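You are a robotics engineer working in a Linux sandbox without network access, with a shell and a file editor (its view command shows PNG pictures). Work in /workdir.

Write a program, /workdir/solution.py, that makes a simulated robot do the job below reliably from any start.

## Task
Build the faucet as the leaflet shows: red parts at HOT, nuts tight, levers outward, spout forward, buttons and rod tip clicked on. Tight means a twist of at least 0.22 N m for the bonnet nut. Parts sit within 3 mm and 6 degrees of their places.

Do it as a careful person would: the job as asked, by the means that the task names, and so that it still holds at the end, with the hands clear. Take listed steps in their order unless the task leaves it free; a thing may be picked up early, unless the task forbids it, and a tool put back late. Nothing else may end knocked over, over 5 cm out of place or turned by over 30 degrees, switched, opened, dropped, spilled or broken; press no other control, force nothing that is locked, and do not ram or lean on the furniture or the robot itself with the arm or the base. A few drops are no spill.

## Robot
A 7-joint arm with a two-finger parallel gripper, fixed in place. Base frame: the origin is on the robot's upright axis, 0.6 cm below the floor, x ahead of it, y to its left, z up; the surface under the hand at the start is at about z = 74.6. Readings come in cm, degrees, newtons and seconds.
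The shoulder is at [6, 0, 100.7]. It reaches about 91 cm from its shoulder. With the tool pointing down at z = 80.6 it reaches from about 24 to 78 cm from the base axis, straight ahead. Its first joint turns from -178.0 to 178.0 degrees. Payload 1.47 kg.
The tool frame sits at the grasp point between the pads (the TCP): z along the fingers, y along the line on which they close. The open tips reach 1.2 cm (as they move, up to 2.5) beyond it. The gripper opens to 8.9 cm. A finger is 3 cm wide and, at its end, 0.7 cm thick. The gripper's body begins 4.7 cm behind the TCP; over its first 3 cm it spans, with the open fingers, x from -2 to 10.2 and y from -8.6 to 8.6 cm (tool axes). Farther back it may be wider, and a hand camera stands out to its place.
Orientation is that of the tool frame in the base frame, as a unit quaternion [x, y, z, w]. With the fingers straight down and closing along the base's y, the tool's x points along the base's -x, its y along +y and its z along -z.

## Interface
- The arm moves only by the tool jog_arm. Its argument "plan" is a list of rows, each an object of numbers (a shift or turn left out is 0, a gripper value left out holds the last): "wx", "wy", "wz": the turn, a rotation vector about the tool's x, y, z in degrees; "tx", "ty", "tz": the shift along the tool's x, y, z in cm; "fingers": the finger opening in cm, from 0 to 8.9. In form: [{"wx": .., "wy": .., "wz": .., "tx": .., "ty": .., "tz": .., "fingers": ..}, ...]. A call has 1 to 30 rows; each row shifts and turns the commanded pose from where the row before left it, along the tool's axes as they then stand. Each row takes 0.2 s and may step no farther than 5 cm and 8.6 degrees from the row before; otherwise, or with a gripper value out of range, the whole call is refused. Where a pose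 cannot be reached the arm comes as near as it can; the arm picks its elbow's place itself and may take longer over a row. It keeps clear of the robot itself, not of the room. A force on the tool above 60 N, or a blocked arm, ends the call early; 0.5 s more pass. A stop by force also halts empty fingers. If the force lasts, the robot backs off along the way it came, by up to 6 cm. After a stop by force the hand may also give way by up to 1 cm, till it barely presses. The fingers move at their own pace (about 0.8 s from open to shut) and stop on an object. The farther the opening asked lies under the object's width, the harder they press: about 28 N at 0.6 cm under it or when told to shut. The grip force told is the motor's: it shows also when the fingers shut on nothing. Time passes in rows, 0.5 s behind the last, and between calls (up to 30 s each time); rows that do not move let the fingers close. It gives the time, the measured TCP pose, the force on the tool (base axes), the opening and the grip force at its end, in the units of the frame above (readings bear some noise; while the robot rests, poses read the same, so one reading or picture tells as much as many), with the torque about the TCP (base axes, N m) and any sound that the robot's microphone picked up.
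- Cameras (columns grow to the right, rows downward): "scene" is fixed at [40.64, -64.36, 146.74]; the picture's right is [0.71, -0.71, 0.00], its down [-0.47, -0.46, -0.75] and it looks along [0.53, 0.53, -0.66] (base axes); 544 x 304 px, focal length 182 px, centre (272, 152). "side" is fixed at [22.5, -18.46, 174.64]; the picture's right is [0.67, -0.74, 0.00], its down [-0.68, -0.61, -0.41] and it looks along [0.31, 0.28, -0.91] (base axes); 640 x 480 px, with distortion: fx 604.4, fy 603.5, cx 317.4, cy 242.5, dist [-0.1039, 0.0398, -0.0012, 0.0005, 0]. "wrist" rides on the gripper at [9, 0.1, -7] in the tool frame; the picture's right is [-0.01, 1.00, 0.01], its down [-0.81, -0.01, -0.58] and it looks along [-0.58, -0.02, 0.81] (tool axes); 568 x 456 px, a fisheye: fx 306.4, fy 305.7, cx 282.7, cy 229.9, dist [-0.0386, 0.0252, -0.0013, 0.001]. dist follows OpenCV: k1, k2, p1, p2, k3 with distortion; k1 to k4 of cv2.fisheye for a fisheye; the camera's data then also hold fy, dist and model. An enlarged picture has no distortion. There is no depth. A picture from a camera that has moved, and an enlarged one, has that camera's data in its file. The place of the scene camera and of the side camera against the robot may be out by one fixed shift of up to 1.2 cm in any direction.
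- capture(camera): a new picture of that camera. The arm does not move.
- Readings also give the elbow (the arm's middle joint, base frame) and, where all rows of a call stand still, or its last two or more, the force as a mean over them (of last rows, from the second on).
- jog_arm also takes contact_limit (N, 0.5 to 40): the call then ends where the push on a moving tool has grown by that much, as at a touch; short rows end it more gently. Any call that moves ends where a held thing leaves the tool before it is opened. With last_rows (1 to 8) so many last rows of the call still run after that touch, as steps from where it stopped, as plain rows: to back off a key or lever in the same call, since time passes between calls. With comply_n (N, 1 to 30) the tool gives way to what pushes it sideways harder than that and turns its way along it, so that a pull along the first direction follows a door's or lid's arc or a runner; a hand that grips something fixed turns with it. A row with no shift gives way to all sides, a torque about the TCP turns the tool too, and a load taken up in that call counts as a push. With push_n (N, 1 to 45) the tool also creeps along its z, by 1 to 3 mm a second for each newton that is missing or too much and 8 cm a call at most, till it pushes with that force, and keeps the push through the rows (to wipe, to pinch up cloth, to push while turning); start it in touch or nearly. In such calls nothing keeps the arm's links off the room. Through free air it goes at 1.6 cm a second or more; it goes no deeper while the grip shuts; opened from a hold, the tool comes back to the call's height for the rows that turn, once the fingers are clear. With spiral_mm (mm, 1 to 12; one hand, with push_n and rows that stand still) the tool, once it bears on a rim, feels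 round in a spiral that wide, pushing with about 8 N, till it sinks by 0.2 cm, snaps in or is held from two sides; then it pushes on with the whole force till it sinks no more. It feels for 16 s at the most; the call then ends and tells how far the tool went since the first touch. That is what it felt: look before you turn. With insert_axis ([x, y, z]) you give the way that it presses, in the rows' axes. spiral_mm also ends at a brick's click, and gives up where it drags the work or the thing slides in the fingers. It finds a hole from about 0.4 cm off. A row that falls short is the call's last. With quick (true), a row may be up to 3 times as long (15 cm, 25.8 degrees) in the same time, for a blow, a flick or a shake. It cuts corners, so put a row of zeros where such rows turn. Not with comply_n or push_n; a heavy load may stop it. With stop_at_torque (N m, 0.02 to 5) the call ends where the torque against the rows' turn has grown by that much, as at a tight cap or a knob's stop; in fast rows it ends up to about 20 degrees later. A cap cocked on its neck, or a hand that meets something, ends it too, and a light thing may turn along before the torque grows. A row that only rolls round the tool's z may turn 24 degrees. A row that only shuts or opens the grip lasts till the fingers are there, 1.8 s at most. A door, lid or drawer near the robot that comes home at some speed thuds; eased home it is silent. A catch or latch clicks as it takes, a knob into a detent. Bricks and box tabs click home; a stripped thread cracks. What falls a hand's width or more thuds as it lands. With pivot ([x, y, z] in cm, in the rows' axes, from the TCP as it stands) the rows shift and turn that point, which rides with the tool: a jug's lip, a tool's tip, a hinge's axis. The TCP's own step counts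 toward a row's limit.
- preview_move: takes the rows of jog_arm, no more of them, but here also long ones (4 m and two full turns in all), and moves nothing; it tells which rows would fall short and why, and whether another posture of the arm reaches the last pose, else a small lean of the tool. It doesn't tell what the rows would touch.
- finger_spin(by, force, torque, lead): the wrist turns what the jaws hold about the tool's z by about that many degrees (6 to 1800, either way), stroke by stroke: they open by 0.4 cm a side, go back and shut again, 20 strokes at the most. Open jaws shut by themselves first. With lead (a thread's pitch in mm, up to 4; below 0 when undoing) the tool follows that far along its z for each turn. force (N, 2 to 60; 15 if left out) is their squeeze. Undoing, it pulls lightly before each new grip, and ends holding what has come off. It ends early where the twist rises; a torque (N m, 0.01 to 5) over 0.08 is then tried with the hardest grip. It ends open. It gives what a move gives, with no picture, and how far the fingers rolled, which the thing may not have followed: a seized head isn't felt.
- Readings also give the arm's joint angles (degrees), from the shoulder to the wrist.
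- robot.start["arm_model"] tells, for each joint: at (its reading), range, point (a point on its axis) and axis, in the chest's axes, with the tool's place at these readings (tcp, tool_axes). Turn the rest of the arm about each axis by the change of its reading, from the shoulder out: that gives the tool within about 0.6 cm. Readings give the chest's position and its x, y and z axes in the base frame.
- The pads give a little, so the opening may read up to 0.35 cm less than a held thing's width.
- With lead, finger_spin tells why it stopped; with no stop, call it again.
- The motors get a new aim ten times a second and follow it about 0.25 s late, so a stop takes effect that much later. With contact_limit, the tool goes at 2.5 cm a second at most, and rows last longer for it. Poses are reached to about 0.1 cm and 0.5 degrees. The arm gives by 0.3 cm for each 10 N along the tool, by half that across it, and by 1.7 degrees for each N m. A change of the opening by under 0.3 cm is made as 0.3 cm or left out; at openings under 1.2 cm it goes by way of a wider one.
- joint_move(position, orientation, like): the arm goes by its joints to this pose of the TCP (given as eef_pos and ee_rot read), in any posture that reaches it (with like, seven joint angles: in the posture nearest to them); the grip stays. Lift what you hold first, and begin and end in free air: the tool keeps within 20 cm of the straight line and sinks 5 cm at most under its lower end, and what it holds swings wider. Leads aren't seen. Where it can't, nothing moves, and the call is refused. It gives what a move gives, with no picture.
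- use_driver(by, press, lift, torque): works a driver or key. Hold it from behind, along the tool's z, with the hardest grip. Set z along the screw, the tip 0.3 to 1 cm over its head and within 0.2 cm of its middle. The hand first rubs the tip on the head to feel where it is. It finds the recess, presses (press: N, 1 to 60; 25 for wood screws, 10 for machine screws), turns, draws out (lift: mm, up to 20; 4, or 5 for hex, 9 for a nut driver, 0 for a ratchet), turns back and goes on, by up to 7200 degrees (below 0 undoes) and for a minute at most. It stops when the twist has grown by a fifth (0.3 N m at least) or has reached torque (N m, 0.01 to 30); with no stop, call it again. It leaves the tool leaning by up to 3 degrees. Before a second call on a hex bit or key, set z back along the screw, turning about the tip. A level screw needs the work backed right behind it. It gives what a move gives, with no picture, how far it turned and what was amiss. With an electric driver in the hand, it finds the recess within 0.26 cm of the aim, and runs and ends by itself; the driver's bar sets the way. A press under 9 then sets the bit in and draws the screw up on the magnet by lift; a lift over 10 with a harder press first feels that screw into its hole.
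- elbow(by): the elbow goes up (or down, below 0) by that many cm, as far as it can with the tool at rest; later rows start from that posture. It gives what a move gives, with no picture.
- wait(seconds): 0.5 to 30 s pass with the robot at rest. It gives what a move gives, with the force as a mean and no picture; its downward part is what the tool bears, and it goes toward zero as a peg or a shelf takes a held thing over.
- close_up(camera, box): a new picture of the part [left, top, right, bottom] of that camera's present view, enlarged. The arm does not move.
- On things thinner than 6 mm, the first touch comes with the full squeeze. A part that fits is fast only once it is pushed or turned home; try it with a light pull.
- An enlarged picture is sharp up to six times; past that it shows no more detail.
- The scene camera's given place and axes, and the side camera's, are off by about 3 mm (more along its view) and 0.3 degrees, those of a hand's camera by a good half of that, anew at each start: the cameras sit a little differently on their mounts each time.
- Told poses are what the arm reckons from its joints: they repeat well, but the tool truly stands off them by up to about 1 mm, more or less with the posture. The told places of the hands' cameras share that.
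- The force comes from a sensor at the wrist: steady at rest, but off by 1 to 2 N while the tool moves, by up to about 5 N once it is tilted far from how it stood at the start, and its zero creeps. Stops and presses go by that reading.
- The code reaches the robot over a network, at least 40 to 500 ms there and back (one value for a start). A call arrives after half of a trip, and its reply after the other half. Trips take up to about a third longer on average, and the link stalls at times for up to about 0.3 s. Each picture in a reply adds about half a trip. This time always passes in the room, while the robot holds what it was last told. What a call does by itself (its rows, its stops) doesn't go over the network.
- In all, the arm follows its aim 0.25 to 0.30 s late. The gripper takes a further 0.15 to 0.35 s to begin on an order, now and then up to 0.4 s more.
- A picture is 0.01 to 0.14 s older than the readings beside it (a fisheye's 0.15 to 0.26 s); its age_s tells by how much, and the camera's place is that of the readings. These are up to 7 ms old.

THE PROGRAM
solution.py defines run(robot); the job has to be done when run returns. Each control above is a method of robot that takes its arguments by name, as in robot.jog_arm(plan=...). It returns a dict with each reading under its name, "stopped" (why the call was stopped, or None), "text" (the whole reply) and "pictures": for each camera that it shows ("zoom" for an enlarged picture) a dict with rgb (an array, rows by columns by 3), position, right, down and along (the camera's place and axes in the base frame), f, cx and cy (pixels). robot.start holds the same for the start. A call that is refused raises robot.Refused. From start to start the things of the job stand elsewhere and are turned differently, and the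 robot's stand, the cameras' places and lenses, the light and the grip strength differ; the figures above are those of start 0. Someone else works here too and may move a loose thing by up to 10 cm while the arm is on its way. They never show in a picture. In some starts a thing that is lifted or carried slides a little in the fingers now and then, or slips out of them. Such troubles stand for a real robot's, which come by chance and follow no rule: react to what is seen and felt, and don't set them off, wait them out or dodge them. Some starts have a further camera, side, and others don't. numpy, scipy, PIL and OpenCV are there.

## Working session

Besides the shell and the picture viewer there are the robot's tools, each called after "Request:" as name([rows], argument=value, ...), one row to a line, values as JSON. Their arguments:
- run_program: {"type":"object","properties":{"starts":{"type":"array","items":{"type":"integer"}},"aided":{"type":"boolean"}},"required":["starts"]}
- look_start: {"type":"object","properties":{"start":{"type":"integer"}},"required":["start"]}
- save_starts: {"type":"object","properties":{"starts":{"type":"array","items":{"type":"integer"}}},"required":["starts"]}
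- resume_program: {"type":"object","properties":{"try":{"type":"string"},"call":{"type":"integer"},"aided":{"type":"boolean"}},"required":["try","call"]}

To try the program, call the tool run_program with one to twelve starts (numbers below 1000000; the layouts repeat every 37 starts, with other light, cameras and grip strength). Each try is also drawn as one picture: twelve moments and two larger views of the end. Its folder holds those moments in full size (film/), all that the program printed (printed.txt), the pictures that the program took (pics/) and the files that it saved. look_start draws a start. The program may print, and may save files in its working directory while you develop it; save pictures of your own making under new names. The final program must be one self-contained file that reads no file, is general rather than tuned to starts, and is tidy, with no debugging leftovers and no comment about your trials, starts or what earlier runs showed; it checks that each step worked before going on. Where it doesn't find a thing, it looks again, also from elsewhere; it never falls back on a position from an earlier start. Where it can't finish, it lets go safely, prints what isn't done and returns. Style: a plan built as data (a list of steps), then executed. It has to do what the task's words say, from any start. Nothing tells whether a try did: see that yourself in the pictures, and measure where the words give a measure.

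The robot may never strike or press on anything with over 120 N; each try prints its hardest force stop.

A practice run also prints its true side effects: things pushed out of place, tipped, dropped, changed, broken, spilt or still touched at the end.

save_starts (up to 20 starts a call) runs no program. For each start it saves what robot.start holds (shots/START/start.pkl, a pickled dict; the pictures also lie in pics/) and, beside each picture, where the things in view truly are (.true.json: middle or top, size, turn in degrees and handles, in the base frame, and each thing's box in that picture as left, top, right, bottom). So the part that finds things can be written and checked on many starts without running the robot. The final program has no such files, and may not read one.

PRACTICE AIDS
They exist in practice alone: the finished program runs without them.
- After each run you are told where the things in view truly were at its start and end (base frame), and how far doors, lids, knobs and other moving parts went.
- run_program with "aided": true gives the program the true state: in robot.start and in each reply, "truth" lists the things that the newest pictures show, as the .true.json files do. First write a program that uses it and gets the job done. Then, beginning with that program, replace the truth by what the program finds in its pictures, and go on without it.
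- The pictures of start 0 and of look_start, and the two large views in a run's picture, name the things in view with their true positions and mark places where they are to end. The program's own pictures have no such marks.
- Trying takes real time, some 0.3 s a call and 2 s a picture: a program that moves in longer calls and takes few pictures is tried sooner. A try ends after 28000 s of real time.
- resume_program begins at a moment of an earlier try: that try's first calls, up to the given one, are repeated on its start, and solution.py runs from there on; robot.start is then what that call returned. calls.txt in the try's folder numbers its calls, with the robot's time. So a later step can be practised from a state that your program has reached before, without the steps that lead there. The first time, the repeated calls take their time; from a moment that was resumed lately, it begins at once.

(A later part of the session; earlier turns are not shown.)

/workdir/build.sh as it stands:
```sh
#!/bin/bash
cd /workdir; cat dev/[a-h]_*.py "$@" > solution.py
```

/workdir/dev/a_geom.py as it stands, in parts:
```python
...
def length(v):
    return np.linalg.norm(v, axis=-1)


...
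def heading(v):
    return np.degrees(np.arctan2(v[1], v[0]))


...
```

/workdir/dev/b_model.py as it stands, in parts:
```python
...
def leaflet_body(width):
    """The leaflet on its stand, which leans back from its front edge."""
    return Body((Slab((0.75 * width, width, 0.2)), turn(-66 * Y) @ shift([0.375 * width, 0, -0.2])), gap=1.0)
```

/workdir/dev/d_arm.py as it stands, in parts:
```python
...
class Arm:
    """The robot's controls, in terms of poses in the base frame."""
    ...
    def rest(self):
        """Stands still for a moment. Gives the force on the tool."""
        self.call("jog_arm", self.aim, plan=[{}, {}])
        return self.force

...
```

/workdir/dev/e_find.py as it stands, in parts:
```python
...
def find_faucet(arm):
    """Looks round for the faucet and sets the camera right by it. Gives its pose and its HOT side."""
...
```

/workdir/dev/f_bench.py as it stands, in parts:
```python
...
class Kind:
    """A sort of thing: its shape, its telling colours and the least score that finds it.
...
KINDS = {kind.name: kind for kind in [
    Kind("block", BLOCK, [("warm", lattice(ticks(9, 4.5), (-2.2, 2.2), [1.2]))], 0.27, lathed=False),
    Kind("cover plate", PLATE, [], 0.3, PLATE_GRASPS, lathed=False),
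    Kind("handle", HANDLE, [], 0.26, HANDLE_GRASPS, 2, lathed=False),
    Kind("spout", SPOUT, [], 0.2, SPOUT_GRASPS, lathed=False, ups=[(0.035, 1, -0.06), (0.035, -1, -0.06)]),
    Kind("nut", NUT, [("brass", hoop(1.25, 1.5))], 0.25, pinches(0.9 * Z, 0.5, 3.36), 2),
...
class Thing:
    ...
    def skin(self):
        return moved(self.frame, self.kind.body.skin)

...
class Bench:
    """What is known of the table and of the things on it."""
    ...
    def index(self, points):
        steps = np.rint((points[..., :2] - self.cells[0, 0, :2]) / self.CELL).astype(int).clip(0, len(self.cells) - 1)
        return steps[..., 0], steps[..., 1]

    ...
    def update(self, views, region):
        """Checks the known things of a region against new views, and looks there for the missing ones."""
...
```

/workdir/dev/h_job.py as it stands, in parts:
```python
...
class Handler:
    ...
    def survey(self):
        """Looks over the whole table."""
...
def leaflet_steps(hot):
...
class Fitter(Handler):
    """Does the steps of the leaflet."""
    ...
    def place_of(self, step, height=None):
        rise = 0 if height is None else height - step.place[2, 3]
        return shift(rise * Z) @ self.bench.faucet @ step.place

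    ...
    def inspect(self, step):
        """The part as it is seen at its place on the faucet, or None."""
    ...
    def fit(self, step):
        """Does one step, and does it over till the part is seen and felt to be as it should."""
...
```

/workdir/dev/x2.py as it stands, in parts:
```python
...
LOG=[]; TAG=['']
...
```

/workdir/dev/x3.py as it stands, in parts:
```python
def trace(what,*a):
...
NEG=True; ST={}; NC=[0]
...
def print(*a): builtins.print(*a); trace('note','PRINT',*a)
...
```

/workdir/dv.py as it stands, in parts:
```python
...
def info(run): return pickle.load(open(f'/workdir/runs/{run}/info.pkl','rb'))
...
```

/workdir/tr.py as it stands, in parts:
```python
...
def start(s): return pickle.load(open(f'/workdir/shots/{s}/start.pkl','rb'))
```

```bash
cd /workdir && cat dev/g_grasp.py dev/x2.py dev/x3.py dv.py tv.py tr.py; cat /tmp/t4.py
```

```text
# ---------------------------------------------------------------- choosing a grasp

Stance = namedtuple("Stance", "cost frame opening blockers")
Move = namedtuple("Move", "cost grasp start goal")
NO_STANCE = Stance(np.inf, None, 0.0, [])


def hand_gaps(points, opening):
    """How far points of the tool frame lie from the hand as it comes in along its axis.

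    Gaps to the hand's body count less than those to the fingers, as its shape is less well known.
    """
    low, high = np.moveaxis(hand_boxes(opening), 1, 0)
    low = low - 6 * Z
    squares = sum(np.maximum(np.abs(p - middle[:, None]) - half[:, None], 0) ** 2
                  for p, middle, half in zip(points.T, (high + low).T / 2, (high - low).T / 2))
    return np.sqrt(np.minimum(squares[:FINGER_BOXES].min(0), squares[FINGER_BOXES:].min(0) / 6))


class Surroundings:
    """What the hand and a thing that it holds may run into. Loose parts can be cleared away, unless kept."""

    TOUCH, ROOMY, BLOCKER = 0.1, 0.7, 12.0

    def __init__(self, linkage, bench, thing, kept=()):
        self.linkage, self.level, self.body = linkage, bench.level, thing.kind.body
        self.things = [other for other in bench.fixed + bench.loose if other is not thing]
        self.movable = np.array([t in bench.loose and t not in kept and bool(t.kind.grasps) for t in self.things])
        clouds = [self.shaft(other) for other in self.things]
        self.points = np.vstack(clouds)
        self.owners = np.repeat(np.arange(len(clouds)), [len(cloud) for cloud in clouds])

    def shaft(self, thing):
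        """Points on a thing and under its overhangs."""
        skin = thing.skin
        if thing.kind.body not in (SPOUT, HANDLE):
            return skin
        under = np.vstack([skin[k::7] - k * Z for k in range(1, 9)])
        return np.vstack([skin, under[under[:, 2] > self.level]])

    def above(self, frame):
        """Which of the movable things overhang the thing in this pose."""
        middle = moved(frame, self.body.middle)
        near = self.movable[self.owners] & (self.points[:, 2] > middle[2])
        apart, _ = cKDTree(moved(frame, self.body.skin)[:, :2]).query(self.points[near, :2], distance_upper_bound=0.18)
        return np.bincount(self.owners[near][np.isfinite(apart)], minlength=len(self.things)) > 3

    def stance(self, frame, grasp):
        """What it costs to have the hand in this grasp on the thing in this pose."""
        tool = frame @ grasp.frame
        heights = moved(tool, box_corners(hand_boxes(grasp.width)))[:, 2] - self.level
        if heights.min() < 0.2 or heights[8 * FINGER_BOXES:].min() < 1.2:
            return NO_STANCE
        points = moved(inverse(tool), self.points)
        x, y, z = points.T
        near = (z < 3.3) & (np.abs(y) < 10) & (np.abs(x) < np.where(z < -1, 14, 2.3))
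        points, owners, own = points[near], self.owners[near], moved(inverse(grasp.frame), self.body.skin[::3])
        best = NO_STANCE
        for play in (0.25, 0.5, 0.8):
            opening = grasp.width + 2 * play
            gaps = np.full(len(self.things), self.ROOMY)
            np.minimum.at(gaps, owners, hand_gaps(points, opening))
            cleared = self.movable & (gaps < self.TOUCH)
            if gaps[~cleared].min() < self.TOUCH:
                break
            least = min(gaps[~cleared].min(), hand_gaps(own, opening).min())
            cost = 4 * ramp(least, self.ROOMY, self.TOUCH) ** 2 + self.BLOCKER * cleared.sum() + 0.8 - play
            if least >= self.TOUCH and cost < best.cost:
                best = Stance(cost, frame, opening, [self.things[k] for k in np.flatnonzero(cleared)])
        angles = None if best is NO_STANCE else self.linkage.solve(shift(3 * Z) @ tool)
        return NO_STANCE if angles is None else best._replace(cost=best.cost + (angles[6] / 200) ** 2)

    def best_stance(self, frames, grasp):
        return min((self.stance(frame, grasp) for frame in frames), key=lambda stance: stance.cost)

    def best_move(self, grasps, starts, goals):
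        """The cheapest way to take the thing from one of the starts to one of the goals, or None."""
        best = Move(np.inf, None, None, None)
        for grasp in grasps:
            if grasp.cost + 1.5 > best.cost:
                break
            goal = self.best_stance(goals, grasp)
            if grasp.cost + goal.cost < best.cost:
                start = self.best_stance(starts, grasp)
                if grasp.cost + goal.cost + start.cost < best.cost:
                    best = Move(grasp.cost + goal.cost + start.cost, grasp, start, goal)
        return best if best.grasp else None

    def blockers(self, move):
        """The things that have to be cleared away for a move."""
        overhanging = np.flatnonzero(self.above(move.start.frame) | self.above(move.goal.frame))
        return [self.things[k] for k in overhanging] + move.start.blockers + move.goal.blockers


import pickle,time
np.set_printoptions(precision=2,suppress=True,linewidth=170)
LOG=[]; TAG=['']
_enl=Arm.enlarge
def _enlarge(self,box):
    v=_enl(self,box)
    LOG.append((TAG[0],dict(rgb=v.rgb.astype('uint8'),position=v.told[:3,3],right=v.told[:3,0],down=v.told[:3,1],along=v.told[:3,2],f=v.f,cx=v.centre[0]+.5,cy=v.centre[1]+.5),v.tool[:3,3],v.tool[:3,:3],v.opening,None)); return v
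Arm.enlarge=_enlarge
def trace(what,*a):
    out=what
    if what=='sighted': th,fr,sh,hid=a; out+=f' {th.kind.name} d{fr[:3,3]-th.frame[:3,3]} {sh:.2f} {"HID" if hid else ""}'
    if what=='hold': h,k,s,sl,ss=a; out+=f' kept{k[:3,3]-h[:3,3]}{turn_of(k@inverse(h)).round(1)} {s:.2f} slid{sl[:3,3]-h[:3,3]}{turn_of(sl@inverse(h)).round(1)} {ss:.2f}'
    if what=='take': th,m,b=a; out+=f' {th.kind.name} sc{th.score:.2f} @{moved(inverse(ST["F"]),th.middle).round(1)} cost {m.grasp.cost:.1f}+{m.start.cost:.1f}+{m.goal.cost:.1f} lean{angle_between(m.grasp.frame[:3,2],-Z):.0f} to{moved(inverse(ST["F"]),m.goal.frame[:3,3]).round()} {[x.kind.name for x in b]}'
    if what=='host': th,fr,sh=a; out+=f' {th.kind.name} d{fr[:3,3]-th.frame[:3,3]} {sh:.2f}'
    if what in('sunk','spiral'): f,l,idle=a; out+=f' left {l:.2f} at{(inverse(ST["F"])@f.arm.tool@f.in_hand)[:3,3]} F{(f.arm.force-idle).round(0)}'
    if what=='inspect': f,st,th,sh,c=a; e=inverse(f.place_of(st))@th.frame; out+=f' d{e[:3,3]}{turn_of(e).round(1)} {sh:.2f} col{c:.2f}'
    if what=='spin': f,r=a; out+=f' {r.get("fingers rolled")} {r["stopped"]} z{f.height_of(f.arm.tool):.2f} '+str({k:v for k,v in r.items() if k not in STD})
    if what=='twist': out+=f' {a[0]:.2f}'
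    if what=='pressed': f,idle=a; out+=f' tip z{f.height_of(f.arm.tool)-fingertip(0):.2f} F{(f.arm.force-idle).round(0)} clicks{f.arm.clicks}'
    if what=='note': out=' '.join(map(str,a))
    open('trace.txt','a').write(f'[{len(LOG)}|{NC[0]}] {out}\n')
STD={'stopped','text','time_s','eef_pos','ee_rot','force','torque','grip_width','grasp_force','joint angles','elbow',"joints allow a turn about the tool's z of",'chest position','chest axes','pictures','truth','mean force','fingers rolled','strokes'}
NEG=True; ST={}; NC=[0]
_call=Arm.call
def _c(self,control,aim=None,**k):
    NC[0]+=1; r=_call(self,control,aim,**k)
    if r['stopped'] or r.get('heard'): trace('note','  !',control,(r['stopped'] or '')[:110],r.get('heard',''),np.array(r['force']),'w',r['grip_width'])
    return r
Arm.call=_c
_e2=Arm.enlarge
def _e(self,box): NC[0]+=1; return _e2(self,box)
Arm.enlarge=_e
import builtins
def print(*a): builtins.print(*a); trace('note','PRINT',*a)
def run(robot):
  arm=Arm(robot); t0=time.time()
  try:
    F,hot=find_faucet(arm); ST.update(F=F,hot=hot,fix=arm.mount_error); f=Fitter(arm,Bench(F)); TAG[0]='survey'; f.survey()
    trace('note','faucet',F[:3,3],heading(F[:3,0]),hot,' '.join(f'{t.kind.name[:7]} {t.score:.2f}' for t in f.bench.loose))
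    for st in leaflet_steps(hot):
        TAG[0]=st.title; trace('note','=====',st.title,arm.state['time_s'],round(time.time()-t0),round(time.process_time()))
        if NEG: f.inspect(st)
        f.fit(st)
    trace('note','===== final')
    for st in leaflet_steps(hot)[8:]: f.bench.fixed=[t for t in f.bench.fixed if t.kind.name not in('red button','blue button')]; keep=f.bench.fixed; f.bench.fixed=[t for t in keep if length(t.frame[:3,3]-f.place_of(st)[:3,3])>.5]; f.inspect(st); f.bench.fixed=keep
    print('done')
  except Setback as e: print('FAILED',e)
  finally: pickle.dump([(a,{**p,'rgb':cv2.imencode('.jpg',p['rgb'],[1,97])[1]},*r) for a,p,*r in LOG],open('log.pkl','wb')); pickle.dump(ST,open('info.pkl','wb'))
import pickle,sys,time
import numpy as np
np.set_printoptions(precision=3,suppress=True,linewidth=170)
import glob
for _f in sorted(glob.glob('/workdir/dev/[a-h]_*.py')): exec(compile(open(_f).read(),_f,'exec'))
from mont import mont
def oldlog(run,fix=np.eye(4)):
    L=pickle.load(open(f'/workdir/runs/{run}/log.pkl','rb')); out={}
    for tag,pic,p,R,w,tr in L: out.setdefault(tag,[]).append(View(unz(pic),fix,pose(R,p),w))
    return out
def draw(view,items,k=1,gain=1.0):
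    im=np.clip(255*(view.rgb/255)**(1/gain),0,255).astype(np.uint8)
    im=cv2.resize(im,None,fx=k,fy=k,interpolation=cv2.INTER_CUBIC)
    for it in items:
        _,uv,n=view.outline(it[0],it[1],it[2] if len(it)>2 else ())
        if not len(uv): continue
        o,c=view.edge_offsets(uv,n,2.5)
        for p,oo,cc in zip(uv,o,c):
            cv2.circle(im,tuple(np.round(((p+.5)*k-.5)*8).astype(int).tolist()),9,(0,255,0) if cc>.3 and abs(oo)<2 else (255,0,255),-1,cv2.LINE_AA,3)
    return im
def fitdims(sights,x0,spread,windows=(12,12,8,8,5,5,3,3,2,2,2),verbose=True):
    """like adjust, but bodies depend on x as well"""
    x0=np.array(x0,float); x=x0.copy(); spread=np.array(spread,float); free=np.flatnonzero(spread)
    for w in windows:
        S=sights(x); V=[sights(x+1e-5*np.eye(len(x))[i]) for i in free]
        N=np.diag(spread[free]**-2.); b=-(x-x0)[free]/spread[free]**2; hits=[];res=[]
        for k,(view,body,fr,scr) in enumerate(S):
            eye=moved(inverse(fr),view.eye); P,Tn=body.all_edges(eye,body.gap)
            seen=~body.hides(P,eye)&view.shows(moved(fr,P))
            uv=view.pixels(moved(fr,P[seen])); n=unit(view.pixels(moved(fr,P[seen]+.01*Tn[seen]))-uv)[:,::-1]*[-1,1]
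            o,c=view.edge_offsets(uv,n,w); J=[]
            for v in V:
                Q=v[k][1].all_edges(eye,body.gap)[0]
                if len(Q)!=len(P): Q=P
                J.append(((view.pixels(moved(v[k][2],Q[seen]))-uv)*n).sum(1)/1e-5)
            J=np.array(J).T; W=c*np.maximum(1-(o/(1.2*w))**2,0)**2
            N+=J.T*W@J/w**2*4; b+=J.T@(W*o)/w**2*4; hits.append(W.mean()); res.append(np.sqrt((W*o*o).sum()/W.sum()))
        x[free]+=np.linalg.solve(N,b)
    if verbose: print('hits',np.round(hits,2),'rms',np.round(res,2))
    return x
def P6(x): return shift(x[:3])@turn(x[3:6])
SURV={2:'018_start2',**{k:f'019_start{k}' for k in (0,3,4,5,7,8,9,10,11)}}
DECKS={0:77.62,2:76.02,3:76.68,4:76.95,5:77.65,6:76.43,7:77.12,8:77.02,9:76.88,10:76.65,11:76.12}
def info(run): return pickle.load(open(f'/workdir/runs/{run}/info.pkl','rb'))
NM={'bonnet nut':'nut','cold cartridge':'blue cartridge','hot cartridge':'red cartridge','cold index button':'blue button','hot index button':'red button','cover plate':'plate','faucet handle':'handle','lift rod':'rod','lift rod tip':'rod tip','spout':'spout','spout ring':'ring','valve seat':'seat','parts block':'block'}

def unz(pic): return pic if pic['rgb'].ndim==3 else {**pic,'rgb':cv2.imdecode(pic['rgb'],1)}
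def trace(*a): pass
class Log:
    def __init__(s,run): s.L=pickle.load(open(f'/workdir/runs/{run}/log.pkl','rb')); s.I=info(run); s.F=s.I['F']
    def __getitem__(s,i): tag,pic,p,R,w,tr=s.L[i]; return View(unz(pic),s.I['fix'],pose(R,p),w)
    def rgb(s,i): return unz(s.L[i][1])['rgb']
import sys,re
L=open(f'/workdir/runs/{sys.argv[1]}/trace.txt').read()
L=re.sub(r'\[ +','[',L); L=re.sub(r' +\]',']',L); L=re.sub(r' +',' ',L); L=re.sub(r'-0\.(?=[ \]])','0',L); L=re.sub(r'(\d)\.(?=[ \]])',r'\1',L); L=re.sub(r'(?<![\d])0\.(\d)',r'.\1',L); L=re.sub(r'\n\[\d+\|\d+\] twist',' tw',L)
L=L.split('\n'); on=len(sys.argv)<3; n=0
for l in L:
    if len(sys.argv)>2 and '=====' in l: on=bool(re.search(sys.argv[2],l))
    if on and n<(int(sys.argv[3]) if len(sys.argv)>3 else 999): print(l[:260]); n+=1
import json,glob,pickle
def truth(s):
    th={}
    for f in glob.glob(f'/workdir/shots/{s}/pics/*.true.json'):
        for t in json.load(open(f))['things']:
            th[(t['name'],tuple(t['centre']))]=t
    return [t for k,t in sorted(th.items())]
def start(s): return pickle.load(open(f'/workdir/shots/{s}/start.pkl','rb'))
from dv import *
import tr
ST=[('cover plate',(0,0,0),0,0),*[('seat',(0,y,1.2),0,3.6) for y in (SPAN,-SPAN)],('red cartridge',(0,SPAN,2.6),0,2.6),('blue cartridge',(0,-SPAN,2.6),0,2.6),*[('nut',(0,y,3.4),0,4) for y in (SPAN,-SPAN)],('rod',(GUIDE,0,0),0,0),('rod tip',(GUIDE,0,6.2),0,6.35),('ring',(0,0,1.8),0,3.3),('spout',(0,0,2.7),0,2.7),('handle',(0,SPAN,1.9),90,1.9),('handle',(0,-SPAN,1.9),-90,1.9),('red button',(0,SPAN,7.5),0,7.65),('blue button',(0,-SPAN,7.5),0,7.65)]
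for s in map(int,sys.argv[1:]):
    F,L,tab,lf=pickle.load(open(f'/tmp/bench{s}.pkl','rb'))
    B=Bench(F); B.table=tab; B.fixed+=[Thing(Kind('leaflet',leaflet_body(w)),f) for f,w in lf]
    B.loose=[Thing(KINDS[{'plate':'cover plate'}.get(n,n)],f) for n,f,_ in L]; link=Linkage(tr.start(s)); out=[]
    for n,p,yaw,rel in ST:
        t0=time.time(); k=KINDS[n]; t=B.all_of(k)[0]; S=Surroundings(link,B,t)
        m=S.best_move(k.grasps,k.alike(t.frame),k.alike(F@shift([*p[:2],rel])@turn(yaw*Z)))
        if m is None and n=='spout':
            class A: linkage=link
            H=Handler(A,B); pl=H.free_places(t,max(k.ups,key=lambda up:up@t.frame[2,:3])); on=S.best_move(k.grasps,pl,[F@shift([0,0,rel])]); mv=on and S.best_move(k.grasps,[t.frame],[on.start.frame]); m2=S.best_move(k.grasps,[t.frame],pl)
            for q in (on,mv,m2): out.append('spout '+('-' if not q else f'{q.grasp.cost:.1f}+{q.start.cost:.1f}+{q.goal.cost:.1f}'))
        if m is None: out.append(f'{n} NONE r{link.range_of(t.middle):.0f} {time.time()-t0:.0f}s')
        else: out.append(f"{n} {m.grasp.cost:.1f}+{m.start.cost:.1f}+{m.goal.cost:.1f} l{angle_between(m.grasp.frame[:3,2],-Z):.0f} {''.join('/'+b.kind.name for b in S.blockers(m))} {time.time()-t0:.0f}s")
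        B.loose.remove(t); t.frame=F@shift(p)@turn(yaw*Z); B.fixed.append(t)
    print(s,' | '.join(o for o in out if o.split()[0] in ('spout',)))
```

```bash
cd /workdir && ls runs/020_start3; tail -n 3 runs/020_start3/calls.txt | cut -c1-200; tail -n 2 runs/020_start3/trace.txt; ls runs | tail -n 30 | tr '\n' ' '; df -h /workdir | tail -1; du -sh runs; grep -n "resume\|RES" dev/x1.py dev/x0.py | head
```

```text
calls.txt
film
film.png
info.pkl
log.pkl
pics
printed.txt
solution.py
trace.txt
822 1073.7 s close_up
823 1074.9 s jog_arm
824 1076.4 s jog_arm
[128|826] PRINT spout: the spout is no longer where it was
[128|828] PRINT FAILED gave up on the spout
003_start2 004_start0 006_start0 007_start0 008_start0 009_start0 010_start0 011_start0 012_start0 013_start0 014_start0 015_start0 016_start2 016_start3 017_start2 018_start2 019_start0 019_start10 019_start11 019_start3 019_start4 019_start5 019_start6 019_start7 019_start8 019_start9 020_start3 020_start4 020_start7 /dev/vda        252G  2.2G   79G   3% /
784M	runs
```

```bash
cd /workdir && python3 - <<'E'
s=open('dev/x3.py').read()
i=s.index('def run(robot):')
s=s[:i]+'''RESUME=None
def snapshot(f,robot):
    b=f.bench; a=f.arm
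    return dict(t=a.state['time_s'],fixed=[(t.kind.name,t.frame.copy(),float(np.ptp(t.kind.body.skin[:,1]))) for t in b.fixed[2:]],loose=[(t.kind.name,t.frame.copy()) for t in b.loose],table=np.packbits(b.table),mount=a.mount,aim=a.aim.copy())
def run(robot):
  t0=time.time(); first=0
  try:
    if RESUME:
        R,first=RESUME; ST.update(R); S=R['snaps'][first]
        class Stub: start=R['start']
        arm=Arm(Stub); arm.robot=robot; arm.state=robot.start if 'eef_pos' in robot.start else robot.wait(seconds=.5); arm.aim=S['aim']; arm.mounts=[S['mount']]*50; arm.mount_error=R['fix']; F,hot=R['F'],R['hot']
        f=Fitter(arm,Bench(F)); b=f.bench; n=len(b.cells); b.table=np.unpackbits(S['table'])[:n*n].reshape(n,n)>0
        b.fixed+=[Thing(Kind('leaflet',leaflet_body(w)) if k=='leaflet' else KINDS[k],fr) for k,fr,w in S['fixed']]; b.loose=[Thing(KINDS[k],fr) for k,fr in S['loose']]
    else:
        ST['start']={**robot.start,'pictures':{'wrist':{**robot.start['pictures']['wrist'],'rgb':np.zeros((456,568,1),'uint8')}}}; ST['snaps']={}
        arm=Arm(robot); F,hot=find_faucet(arm); ST.update(F=F,hot=hot,fix=arm.mount_error); f=Fitter(arm,Bench(F)); TAG[0]='survey'; f.survey()
        trace('note','faucet',F[:3,3],heading(F[:3,0]),hot,' '.join(f'{t.kind.name[:7]} {t.score:.2f}' for t in f.bench.loose))
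    for k,st in list(enumerate(leaflet_steps(hot)))[first:LAST]:
        TAG[0]=st.title; arm.rest(); trace('note','=====',k,st.title,arm.state['time_s'],round(time.time()-t0),round(time.process_time())); ST['snaps'][k]=snapshot(f,robot)
        if NEG: f.inspect(st)
        f.fit(st)
    arm.rest(); ST['snaps'][k+1]=snapshot(f,robot); trace('note','===== final')
    for st in leaflet_steps(hot)[8:] if LAST>14 else []: f.bench.fixed=[t for t in f.bench.fixed if t.kind.name not in('red button','blue button')]; keep=f.bench.fixed; f.bench.fixed=[t for t in keep if length(t.frame[:3,3]-f.place_of(st)[:3,3])>.5]; f.inspect(st); f.bench.fixed=keep
    print('done')
  except Setback as e: print('FAILED',e)
  finally: pickle.dump([(a,{**p,'rgb':cv2.imencode('.jpg',p['rgb'],[1,97])[1]},*r) for a,p,*r in LOG],open('log.pkl','wb')); pickle.dump(ST,open('info.pkl','wb'))
LAST=99
'''
open('dev/x3.py','w').write(s)
open('res.py','w').write('''# usage: res.py RUN STEP [extra python] -> writes dev/x4.py, builds, prints the call number
import sys,pickle,zlib,base64,os
run,k=sys.argv[1],int(sys.argv[2]); R=pickle.load(open(f'/workdir/runs/{run}/info.pkl','rb')); R['snaps']={k:R['snaps'][k]}
open('/workdir/dev/x4.py','w').write(f"import zlib,base64\\nRESUME=(pickle.loads(zlib.decompress(base64.b64decode({base64.b64encode(zlib.compress(pickle.dumps(R)))!r}))),{k})\\n"+'\\n'.join(sys.argv[3:])+'\\n')
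t=R['snaps'][k]['t']; L=[l.split() for l in open(f'/workdir/runs/{run}/calls.txt') if l[0].isdigit()]
print(min(L,key=lambda l:abs(float(l[1])-t)),t); os.system('cd /workdir && ./build.sh dev/x2.py dev/x3.py dev/x4.py')
''')
E
./build.sh dev/x2.py dev/x3.py && python3 -c "import solution"; head -n 4 runs/020_start3/calls.txt | cut -c1-200; cat py
```

```text
1 0.8 s jog_arm
2 3.1 s joint_move
3 5.4 s joint_move
4 6.5 s jog_arm
#!/bin/bash
rm -f /tmp/m.png; cd /workdir; PYTHONPATH=$PYTHONPATH:/workdir exec python3 "$@"
```

Request:
run_program(starts=[0,4,7,8,11])

```text
start 0: the program did not end by itself; ended at 135 s after 117 calls; force stops 0; side effects: none; picture: runs/021_start0/film.png
truly, at the start (base frame, cm): cover plate middle [38.0, 8.5, 75.5], turned -82.0 degrees; valve seat middle [29.9, 18.7, 75.3], turned -37.0 degrees; hot cartridge middle [49.2, -2.5, 77.0], turned -77.0 degrees; faucet handle middle [60.7, 11.8, 77.8], turned 87.0 degrees; valve seat middle [42.2, 38.9, 75.3], turned -45.0 degrees; cold cartridge middle [30.3, -1.2, 77.0], turned 158.0 degrees; faucet handle middle [57.3, 25.5, 77.8], turned 98.0 degrees; spout ring middle [53.3, 40.6, 75.1], turned -180.0 degrees; spout middle [58.0, -23.7, 76.4], turned 55.0 degrees; lift rod middle [60.3, -13.9, 79.4], turned -73.0 degrees; bonnet nut middle [55.0, -11.7, 75.4], turned 31.0 degrees; hot index button middle [49.5, 35.7, 75.4], turned -88.0 degrees; bonnet nut middle [46.2, -15.9, 75.4], turned 176.0 degrees; cold index button middle [34.2, -5.5, 75.4], turned -28.0 degrees; lift rod tip middle [41.9, -7.5, 75.5], turned -19.0 degrees
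truly, at the end (base frame, cm): cover plate middle [38.0, 8.5, 75.5], turned -82.0 degrees; valve seat middle [29.9, 18.7, 75.3], turned -37.0 degrees; hot cartridge middle [49.2, -2.5, 77.0], turned -77.0 degrees; faucet handle middle [60.7, 11.8, 77.8], turned 87.0 degrees; valve seat middle [42.2, 38.9, 75.3], turned -45.0 degrees; cold cartridge middle [30.3, -1.2, 77.0], turned 158.0 degrees; faucet handle middle [57.3, 25.5, 77.8], turned 98.0 degrees; spout ring middle [53.3, 40.6, 75.1], turned -180.0 degrees; spout middle [58.0, -23.7, 76.4], turned 55.0 degrees; lift rod middle [60.3, -13.9, 79.4], turned -73.0 degrees; bonnet nut middle [55.0, -11.7, 75.4], turned 31.0 degrees; hot index button middle [49.5, 35.7, 75.4], turned -88.0 degrees; bonnet nut middle [46.2, -15.9, 75.4], turned 176.0 degrees; cold index button middle [34.2, -5.5, 75.4], turned -28.0 degrees; lift rod tip middle [41.9, -7.5, 75.5], turned -19.0 degrees

start 4: the program ran to its end; ended at 1961 s after 1316 calls; force stops 0; side effects: none; picture: runs/021_start4/film.png
truly, at the start (base frame, cm): cover plate middle [25.5, 28.1, 74.9], turned -19.0 degrees; valve seat middle [48.3, 17.9, 74.7], turned 129.0 degrees; hot cartridge middle [67.1, 15.2, 76.3], turned -88.0 degrees; faucet handle middle [26.1, 50.2, 77.1], turned 10.0 degrees; valve seat middle [16.4, 41.3, 74.7], turned 151.0 degrees; cold cartridge middle [51.7, 30.0, 76.3], turned -7.0 degrees; faucet handle middle [17.6, 56.0, 77.1], turned 166.0 degrees; spout ring middle [38.1, 50.0, 74.4], turned 63.0 degrees; spout middle [57.1, 23.1, 75.3], turned -145.0 degrees; lift rod middle [61.1, 32.0, 78.8], turned -146.0 degrees; bonnet nut middle [14.0, 46.9, 74.8], turned -41.0 degrees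; hot index button middle [37.8, 14.2, 74.8], turned 19.0 degrees; bonnet nut middle [9.8, 38.7, 74.8], turned 169.0 degrees; cold index button middle [39.0, 24.2, 74.8], turned -54.0 degrees; lift rod tip middle [3.7, 53.1, 74.9], turned 90.0 degrees
truly, at the end (base frame, cm): cover plate middle [33.9, 38.3, 77.9], turned -42.0 degrees; valve seat middle [37.3, 34.4, 78.9], turned 142.0 degrees; hot cartridge middle [29.6, 41.1, 82.0], turned -40.0 degrees; faucet handle middle [27.7, 42.9, 82.0], turned 138.0 degrees; cold cartridge middle [37.2, 34.3, 82.0], turned 12.0 degrees; faucet handle middle [39.1, 32.6, 82.0], turned -42.0 degrees; spout ring middle [33.5, 37.8, 79.2], turned 94.0 degrees; spout middle [30.7, 34.8, 85.7], turned -42.0 degrees; lift rod middle [35.1, 39.7, 80.6], turned -125.0 degrees; bonnet nut middle [29.6, 41.2, 81.2], turned -23.0 degrees; hot index button middle [29.6, 41.2, 85.3], turned 68.0 degrees; cold index button middle [37.3, 34.3, 85.3], turned 39.0 degrees; lift rod tip middle [34.9, 39.7, 84.1], turned 49.0 degrees; parts block middle [58.9, 35.0, 75.8], turned -37.0 degrees
COLD bonnet nut: the nut is no longer where it was
done

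start 7: the simulator could not run this start; take another

start 8: the program ran to its end; ended at 2301 s after 1369 calls; force stops 0; side effects: none; picture: runs/021_start8/film.png
truly, at the start (base frame, cm): cover plate middle [38.0, 28.2, 74.9], turned -92.0 degrees; valve seat middle [59.7, 15.4, 74.7], turned -16.0 degrees; hot cartridge middle [74.2, 10.9, 76.4], turned -76.0 degrees; faucet handle middle [27.9, 67.0, 77.2], turned 117.0 degrees; valve seat middle [26.1, 39.6, 74.7], turned 63.0 degrees; cold cartridge middle [47.2, 59.1, 76.4], turned -104.0 degrees; faucet handle middle [14.8, 55.9, 77.2], turned 0.0 degrees; spout ring middle [76.6, 14.8, 74.5], turned 147.0 degrees; spout middle [73.3, 18.0, 75.5], turned -17.0 degrees; lift rod middle [63.2, 24.3, 78.8], turned 119.0 degrees; bonnet nut middle [22.4, 47.7, 74.8], turned -47.0 degrees; hot index button middle [53.7, 15.3, 74.8], turned 21.0 degrees; bonnet nut middle [25.2, 57.2, 74.8], turned -77.0 degrees; cold index button middle [50.5, 22.1, 74.8], turned 130.0 degrees; lift rod tip middle [51.7, 42.8, 74.9], turned -133.0 degrees
truly, at the end (base frame, cm): cover plate middle [46.1, 39.8, 77.9], turned -48.0 degrees; valve seat middle [49.0, 35.5, 78.9], turned 4.0 degrees; hot cartridge middle [42.2, 43.2, 82.1], turned 70.0 degrees; faucet handle middle [40.5, 45.0, 82.0], turned 132.0 degrees; valve seat middle [42.2, 43.2, 78.9], turned 64.0 degrees; cold cartridge middle [49.0, 35.5, 82.1], turned -125.0 degrees; faucet handle middle [50.7, 33.6, 82.1], turned -49.0 degrees; spout ring middle [45.6, 39.4, 79.3], turned 177.0 degrees; spout middle [42.6, 36.7, 85.8], turned -48.0 degrees; lift rod middle [47.6, 41.1, 80.6], turned 129.0 degrees; bonnet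 nut middle [42.2, 43.2, 81.2], turned -37.0 degrees; hot index button middle [42.2, 43.2, 85.4], turned 94.0 degrees; bonnet nut middle [49.0, 35.5, 81.2], turned -138.0 degrees; cold index button middle [49.0, 35.5, 85.4], turned 98.0 degrees; lift rod tip middle [47.6, 41.1, 84.2], turned -138.0 degrees; parts block middle [61.8, 24.9, 75.9], turned -45.0 degrees
done

start 11: the program ran to its end; ended at 2411 s after 1411 calls; force stops 0; side effects: fa handle0 is still touched; picture: runs/021_start11/film.png
truly, at the start (base frame, cm): cover plate middle [24.0, 33.1, 74.0], turned -4.0 degrees; valve seat middle [48.9, 10.5, 73.8], turned -116.0 degrees; hot cartridge middle [44.3, 47.5, 75.5], turned 89.0 degrees; faucet handle middle [28.3, 61.2, 76.3], turned 127.0 degrees; valve seat middle [46.6, 6.9, 73.8], turned 8.0 degrees; cold cartridge middle [54.7, 51.5, 75.5], turned -49.0 degrees; faucet handle middle [45.6, 58.1, 76.3], turned 85.0 degrees; spout ring middle [59.4, 29.0, 73.6], turned -25.0 degrees; spout middle [77.4, 13.4, 74.4], turned -169.0 degrees; lift rod middle [69.8, 26.9, 77.9], turned 76.0 degrees; bonnet nut middle [16.7, 63.3, 73.9], turned 135.0 degrees; hot index button middle [49.3, 20.4, 73.9], turned 139.0 degrees; bonnet nut middle [27.5, 49.8, 73.9], turned -59.0 degrees; cold index button middle [49.4, 41.0, 73.9], turned -5.0 degrees; lift rod tip middle [35.9, 43.2, 74.0], turned -147.0 degrees
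truly, at the end (base frame, cm): cover plate middle [44.9, 34.9, 77.0], turned -49.0 degrees; valve seat middle [41.0, 38.4, 78.0], turned -72.0 degrees; hot cartridge middle [40.9, 38.4, 81.1], turned 84.0 degrees; faucet handle middle [38.9, 40.6, 90.9], turned 132.0 degrees; valve seat middle [47.7, 30.7, 78.0], turned 29.0 degrees; cold cartridge middle [47.6, 30.7, 81.1], turned -102.0 degrees; faucet handle middle [39.3, 40.4, 81.1], turned 130.0 degrees; spout ring middle [44.4, 34.5, 78.4], turned 17.0 degrees; spout middle [41.3, 31.9, 84.9], turned -49.0 degrees; lift rod middle [46.3, 36.3, 79.7], turned 94.0 degrees; bonnet nut middle [47.7, 30.7, 80.3], turned 56.0 degrees; hot index button middle [49.3, 20.4, 73.9], turned 139.0 degrees; bonnet nut middle [41.0, 38.4, 80.3], turned -35.0 degrees; cold index button middle [49.4, 41.0, 73.9], turned -5.0 degrees; lift rod tip middle [46.3, 36.3, 83.2], turned 120.0 degrees; leaflet middle [64.5, 64.1, 86.8], turned -45.0 degrees
cover plate: the cover plate is no longer where it was
COLD cartridge: the COLD cartridge does not go on
lift rod: it is not seen in its place
spout: the arm was stopped (the held thing left the tool; the commanded pose is now the measured one)
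HOT handle: it is not seen in its place
HOT handle: the HOT handle does not go on
FAILED the arm can't get there
```

```bash
cd /workdir; ls runs/021_start0 runs/021_start7; cat runs/021_start0/printed.txt | tail; tail -n 2 runs/021_start0/calls.txt; cat runs/019_start6/printed.txt | tail -n 3; tail -n 1 runs/019_start6/calls.txt; free -m; dmesg 2>/dev/null | tail -n 5; ./py tv.py 021_start4 'spout$|spout [0-9]|handle|button|final'
```

```text
runs/021_start0:
calls.txt
film
film.png
pics
printed.txt
solution.py

runs/021_start7:
pics
printed.txt
solution.py
114 134.6 s jog_arm
115 134.8 s close_up
  File "solution.py", line 764, in viewpoint
    raise Setback("the camera can't be brought there")
<run_path>.Setback: the camera can't be brought there
29 39.7 s close_up
               total        used        free      shared  buff/cache   available
Mem:            3984         339        3632          13         236        3644
Swap:              0           0           0
[135|867] ===== 10 spout 1325.3 1897 183
[137|875] inspect d[.48 -.02 -.07][.1 0 23.8] .14 col1.00
[139|884] take spout sc.40 @[4.6 -27.4 -1.7] cost 2.1+.2+.3 lean90 to[0 0 3] []
[140|891] sighted spout d[.01 -.02 .03] .64 
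[141|897] sighted spout d[-.01 0 -.01] .74 
[142|905] hold kept[-.12 .07 .05][-.2 .6 -.4] .64 slid[-.12 .07 .05][0 .7 -.4] .65
[143|907] host posts d[-.03 -.01 0] .75
[143|923] sunk left -.02 at[-.03 .02 2.68] F[-5 -3 17]
[145|938] inspect d[-.14 .03 -.07][.1 -1.1 .2] .45 col1.00
[145|939] ===== 11 HOT handle 1429.7 1994 186
[147|947] inspect d[.03 .5 -.22][.1 -.1 -4.5] .09 col1.00
[149|955] take handle sc.56 @[4.3 13.8 .1] cost .8+1.2+.7 lean15 to[0 5 2] []
[150|961] sighted handle d[-.13 -.01 0] .64 
[151|966] sighted handle d[-.01 0 0] .59 
[152|974] hold kept[.01 .02 -.01][0 -.3 0] .55 slid[.02 .02 -.02][-.1 -.2 0] .56
[153|976] host nut d[.01 -.02 0] .75
[153|996] sunk left -.01 at[.01 5.11 1.89] F[-1 -2 17]
[155|1011] inspect d[-.05 .06 .07][.1 .8 -1.6] .53 col1.00
[155|1012] ===== 12 COLD handle 1535.1 2108 189
[157|1020] inspect d[-.04 -.53 1.46][0 -.1 20] .08 col1.00
[159|1029] take handle sc.59 @[3.1 23.9 .1] cost .8+.7+.7 lean15 to[0 -5 2] []
[160|1035] sighted handle d[-.01 0 .01] .72 
[161|1041] sighted handle d[.02 -.01 .01] .50 
[162|1049] hold kept[.01 .01 -.01][0 -.3 -.3] .55 slid[.02 .01 -.01][0 -.3 -.3] .55
[163|1051] host nut d[-.03 .03 -.01] .71
[163|1070] sunk left -.01 at[-.03 -5.04 1.89] F[-5 -3 18]
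[165|1086] inspect d[-.04 -.05 -.01][-.1 .9 1] .53 col1.00
[165|1087] ===== 13 HOT button 1640.6 2225 192
[167|1095] inspect d[.21 -.01 -.16][0 0 0] .30 col.00
[169|1104] take red button sc.65 @[-14.7 -18.9 -2.2] cost .0+.0+.2 lean0 to[0 5 8] []
[170|1110] sighted red button d[0 -.01 0] .96 
[171|1113] sighted red button d[-.02 0 0] .91 
[172|1121] hold kept[-.01 .01 .01][0 .2 0] .76 slid[-.07 .01 .07][0 0 0] .77
[173|1123] host handle d[-.01 -.01 0] .57
[173|1132] sunk left .08 at[0 5.15 7.73] F[-1 -1 9]
[175|1146] inspect d[-.08 .05 .18][-.3 0 0] .88 col1.00
[175|1156] ! jog_arm snap [-.8 .8 10.1] w .0
[175|1157] pressed tip z9.08 F[-1 -2 15] clicks2
[177|1171] inspect d[-.05 .02 .06][-.1 0 0] .88 col1.00
[177|1172] ===== 14 COLD button 1762.9 2356 195
[179|1180] inspect d[.2 -.02 -.13][0 0 0] .30 col.00
[181|1188] take blue button sc.67 @[-6.4 -13.2 -2.2] cost .7+1.5+.3 lean0 to[0 -5 8] []
[182|1194] sighted blue button d[-.03 .02 0] .90 
[183|1199] sighted blue button d[-.02 -.03 0] .80 
[184|1206] hold kept[-.05 .01 0][-.1 0 0] .78 slid[-.07 .01 .02][-.1 0 0] .77
[185|1208] host handle d[-.02 -.01 0] .57
[185|1221] sunk left .12 at[-.04 -5.11 7.77] F[-2 -1 12]
[187|1235] inspect d[-.08 -.1 .14][.1 0 0] .67 col1.00
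[187|1244] ! jog_arm snap [-1.6 -.4 6.4] w .0
[187|1245] pressed tip z9.10 F[-1 -2 11] clicks3
[189|1259] inspect d[-.06 -.06 0][.1 0 0] .84 col1.00
[189|1260] ===== final
[191|1268] inspect d[-.17 .2 .03][-.1 -.4 0] .69 col1.00
[193|1276] inspect d[.09 -.16 .36][-.1 .1 0] .64 col.21
[195|1284] inspect d[-.18 -.05 -.12][-.2 -.7 .1] .44 col1.00
[197|1292] inspect d[-.06 .09 .15][.2 .2 1.2] .41 col1.00
[199|1300] inspect d[-.01 -.07 .1][.1 .6 1.1] .49 col1.00
[201|1308] inspect d[-.06 .03 .04][-.1 0 0] .82 col1.00
[203|1316] inspect d[-.05 -.05 .03][.1 0 0] .80 col1.00
[203|1316] PRINT done
```

View /workdir/runs/021_start4/film.png

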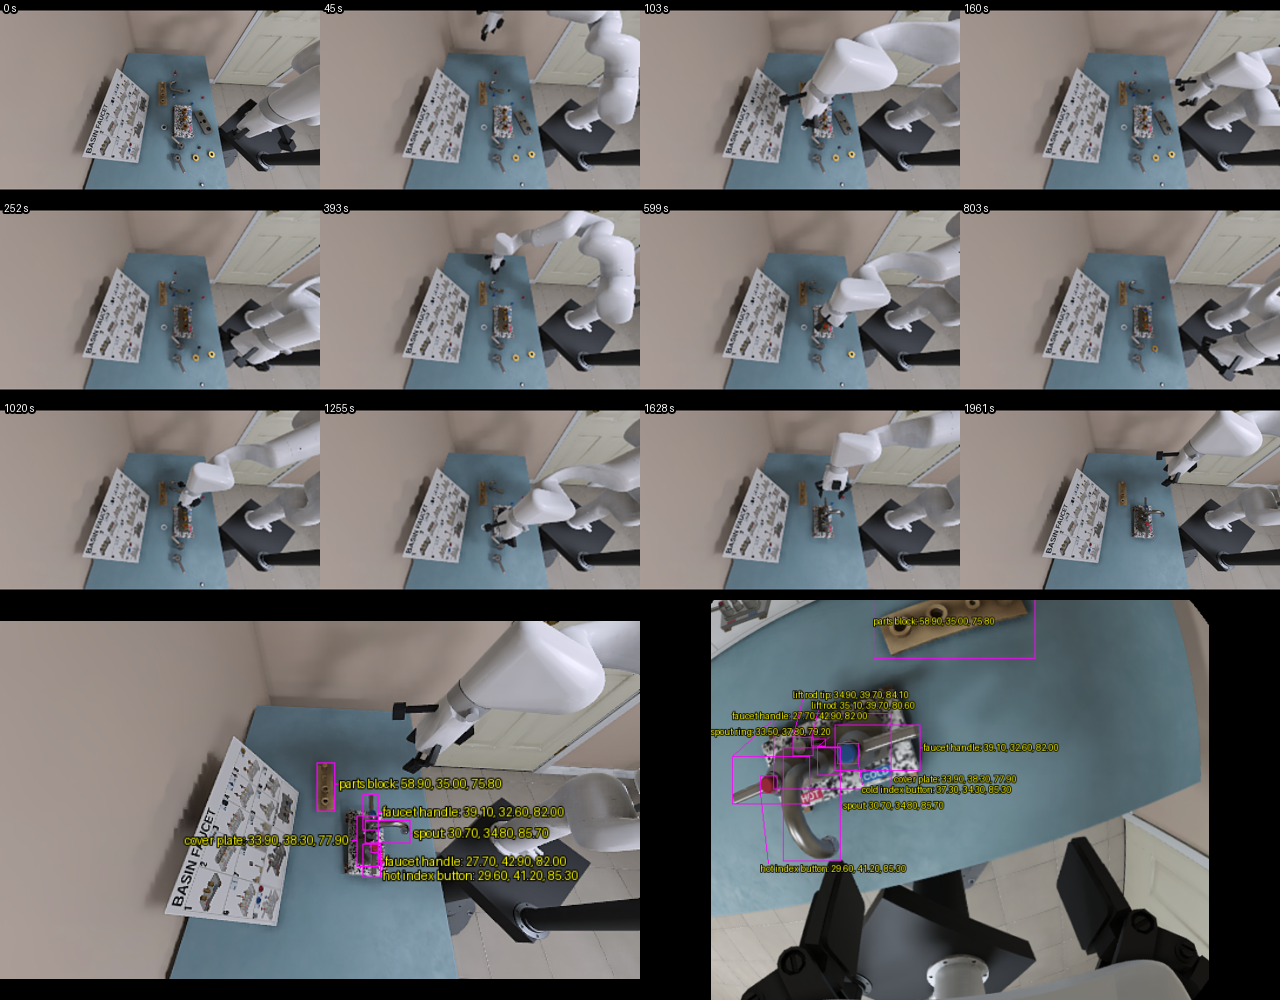

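```bash
cd /workdir && ./py tv.py 021_start11 'COLD cartridge|lift rod|spout [0-9]|handle'
```

```text
[66|384] ===== 4 COLD cartridge 577.4 1141 150
[68|392] inspect d[.02 .2 -.1][-.1 0 0] .19 col.00
[70|401] take blue cartridge sc.57 @[18.9 6.1 -.6] cost .5+.1+.0 lean0 to[0 -5 3] []
[71|407] sighted blue cartridge d[-.03 -.01 0] .69 
[72|410] sighted blue cartridge d[.01 -.01 0] .71 
[73|419] hold kept[-.02 -.01 .01][.1 -.2 0] .60 slid[-.04 -.01 .03][0 0 0] .60
[74|421] host posts d[-.02 -.01 0] .79
[74|441] sunk left .52 at[.03 -5.07 3.12] F[-5 -4 51]
[74|450] ! jog_arm stopped in row 3: it sank and bears again, or is held from two sides; the commanded pose is now the measured o [1.7 1.1 .9] w 2.28
[74|461] spiral left .49 at[-.05 -5.07 3.09] F[-5 -3 48]
[75|473] hold kept[-.08 0 0][-.5 .3 0] .32 slid[.26 .01 .03][-.5 8.9 0] .56
[76|475] host posts d[-.04 .01 0] .79
[76|492] sunk left .48 at[0 -5.1 3.08] F[-5 -4 47]
[76|510] spiral left .49 at[-.05 -5.08 3.09] F[-4 -3 48]
[77|522] hold kept[-.03 .01 -.01][-.4 1.4 0] .36 slid[.22 .01 -.06][-.5 6.3 0] .56
[78|524] host posts d[-.06 .01 .01] .79
[78|545] sunk left .50 at[.04 -5.1 3.1] F[-3 -3 49]
[78|554] ! jog_arm stopped in row 3: it sank and bears again, or is held from two sides; the commanded pose is now the measured o [.4 1 .2] w 2.28
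[78|564] spiral left .53 at[0 -5.12 3.13] F[-4 -2 47]
[78|574] PRINT COLD cartridge: the COLD cartridge does not go on
[79|580] hold kept[.09 .01 -.03][-.3 2.6 0] .57 slid[.11 .01 -.04][-.2 3.1 0] .58
[81|597] inspect d[.01 .2 -.1][-.1 0 0] .18 col.00
[83|605] take blue cartridge sc.55 @[-3.4 -26.7 -.6] cost .0+.2+.2 lean0 to[0 -5 3] []
[84|611] sighted blue cartridge d[-.04 .03 0] .73 
[85|614] sighted blue cartridge d[0 0 0] .71 
[86|621] hold kept[-.02 0 .01][0 -.1 0] .62 slid[-.05 .01 .06][0 .3 0] .63
[87|623] host posts d[-.04 -.03 .01] .79
[87|645] sunk left -.13 at[.05 -5.06 2.47] F[-5 -2 46]
[89|664] inspect d[-.04 .03 0][0 -.1 0] .51 col.91
[113|855] ===== 7 lift rod 1479.0 2029 162
[115|863] inspect d[0 0 0][-4.3 -1.1 -40.8] .09 col1.00
[117|872] take rod sc.57 @[14.3 -22.5 1.8] cost .0+.0+.0 lean0 to[3 0 0] []
[118|877] sighted rod d[-.04 0 0] .93 
[119|880] sighted rod d[-.02 -.01 0] .89 
[120|889] hold kept[-.02 .01 0][-.1 .2 0] .60 slid[-.48 0 .7][.2 3.3 0] .69
[121|891] host posts d[-.05 0 0] .53
[121|899] sunk left 1.10 at[2.63 .04 1.1] F[-1 0 7]
[121|902] ! jog_arm stopped in row 3: it sank and bears again, or is held from two sides; the commanded pose is now the measured o [.2 1 1.6] w .6
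[121|902] spiral left -.76 at[3.07 .15 -.76] F[0 0 7]
[123|914] inspect d[0 0 0][-4.2 -1.7 -40.8] .08 col1.00
[123|914] PRINT lift rod: it is not seen in its place
[128|938] take rod sc.37 @[4.1 .1 3.6] cost .0+.0+.0 lean0 to[3 0 0] []
[129|943] sighted rod d[-.04 .02 0] .62 
[130|946] sighted rod d[-.04 -.05 0] .56 
[131|953] hold kept[-.03 0 0][-.2 -.3 0] .66 slid[-.12 .01 .16][-.1 .5 0] .67
[132|955] host posts d[-.04 0 0] .51
[132|967] sunk left -.01 at[2.64 .02 -.01] F[-1 -2 8]
[134|981] inspect d[0 0 0][-.1 -.3 -40.8] .65 col1.00
[156|1135] ===== 10 spout 1928.2 2438 174
[158|1143] inspect d[-.05 .36 .12][.1 0 -22.9] .13 col1.00
[160|1153] take spout sc.39 @[11.1 -37.6 -1.7] cost .8+2.3+.4 lean105 to[-1 -40 -1] []
[161|1158] sighted spout d[-.01 -.01 .05] .52 
[162|1162] sighted spout d[-.02 .02 .04] .58 
[162|1167] ! joint_move the held thing left the tool; the commanded pose is now the measured one thud [.3 -1.1 .9] w .0
[162|1167] PRINT spout: the arm was stopped (the held thing left the tool; the commanded pose is now the measured one)
[167|1191] take spout sc.35 @[-2.7 -37.7 -1.7] cost 1.6+.0+.0 lean90 to[0 0 3] []
[168|1197] sighted spout d[-.04 .02 .07] .52 
[169|1203] sighted spout d[-.06 -.03 .03] .55 
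[170|1211] hold kept[.05 .06 -.01][.3 -.4 .2] .55 slid[.05 .06 -.01][.2 -.6 .1] .57
[171|1213] host posts d[-.07 -.01 0] .61
[171|1228] sunk left -.00 at[.02 -.08 2.7] F[-2 -1 16]
[173|1243] inspect d[-.17 -.01 -.05][0 -.8 0] .43 col1.00
[173|1244] ===== 11 HOT handle 2108.0 2597 180
[175|1252] inspect d[-.04 .49 1.9][0 0 14.9] .08 col1.00
[177|1261] take handle sc.54 @[16.3 16.9 .1] cost 7.8+.0+3.1 lean15 to[0 5 2] []
[178|1265] sighted handle d[-.05 -.04 0] .57 
[179|1271] sighted handle d[.01 .01 .01] .53 
[180|1279] hold kept[.23 -.12 .14][.2 1.7 1.3] .31 slid[-.74 0 .55][.1 0 -.6] .42
[181|1281] host nut d[0 .05 0] .10
[181|1302] sunk left .06 at[.12 5.28 1.96] F[-3 -1 19]
[183|1321] inspect d[.37 -.05 .41][.2 .1 .2] .19 col1.00
[183|1321] PRINT HOT handle: it is not seen in its place
[185|1332] take handle sc.56 @[5.3 30.6 .1] cost .8+.7+.7 lean15 to[0 5 2] []
[186|1339] sighted handle d[.01 -.06 .01] .65 
[187|1345] sighted handle d[0 -.03 .02] .46 
[188|1353] hold kept[.03 -.01 0][0 -.1 -.4] .46 slid[.04 -.01 0][0 -.1 -.4] .47
[189|1355] host nut d[0 -.02 0] .04
[189|1356] ! jog_arm stopped in row 3: the force on the tool changed by as much as was asked; the commanded pose now lies on the ro [-.2 .7 .1] w 4.29
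[189|1359] sunk left 6.54 at[.03 5.17 8.44] F[-2 0 9]
[189|1363] ! jog_arm stopped in row 3: it sank and bears again, or is held from two sides; the commanded pose is now the measured o [.2 .4 1.6] w 4.29
[189|1367] spiral left 4.69 at[-.02 4.11 6.59] F[1 -4 15]
[190|1376] hold kept[-.05 0 -.01][-.1 0 .2] .14 slid[.73 -.04 -.1][.2 22.4 .1] .28
[191|1378] host nut d[0 .03 0] .05
[191|1379] ! jog_arm stopped in row 6: the force on the tool changed by as much as was asked; the commanded pose now lies on the ro [.1 -.5 2.2] w 4.29
[191|1381] sunk left 5.13 at[.07 5.39 7.03] F[2 -4 11]
[191|1388] spiral left 5.00 at[.07 5.22 6.9] F[0 -4 19]
[192|1396] hold kept[-.08 -.01 .01][-.2 -.5 -.5] .22 slid[.03 0 .01][0 3.6 .2] .19
[193|1398] host nut d[-.01 -.03 0] .05
[193|1399] ! jog_arm stopped in row 5: the force on the tool changed by as much as was asked; the commanded pose now lies on the ro [.3 .6 1.5] w 4.29
[193|1401] sunk left 5.37 at[.06 4.98 7.27] F[0 -1 12]
[193|1405] spiral left 5.34 at[-.06 5.14 7.24] F[0 -2 14]
[193|1410] PRINT HOT handle: the HOT handle does not go on
[193|1411] PRINT FAILED the arm can't get there
```

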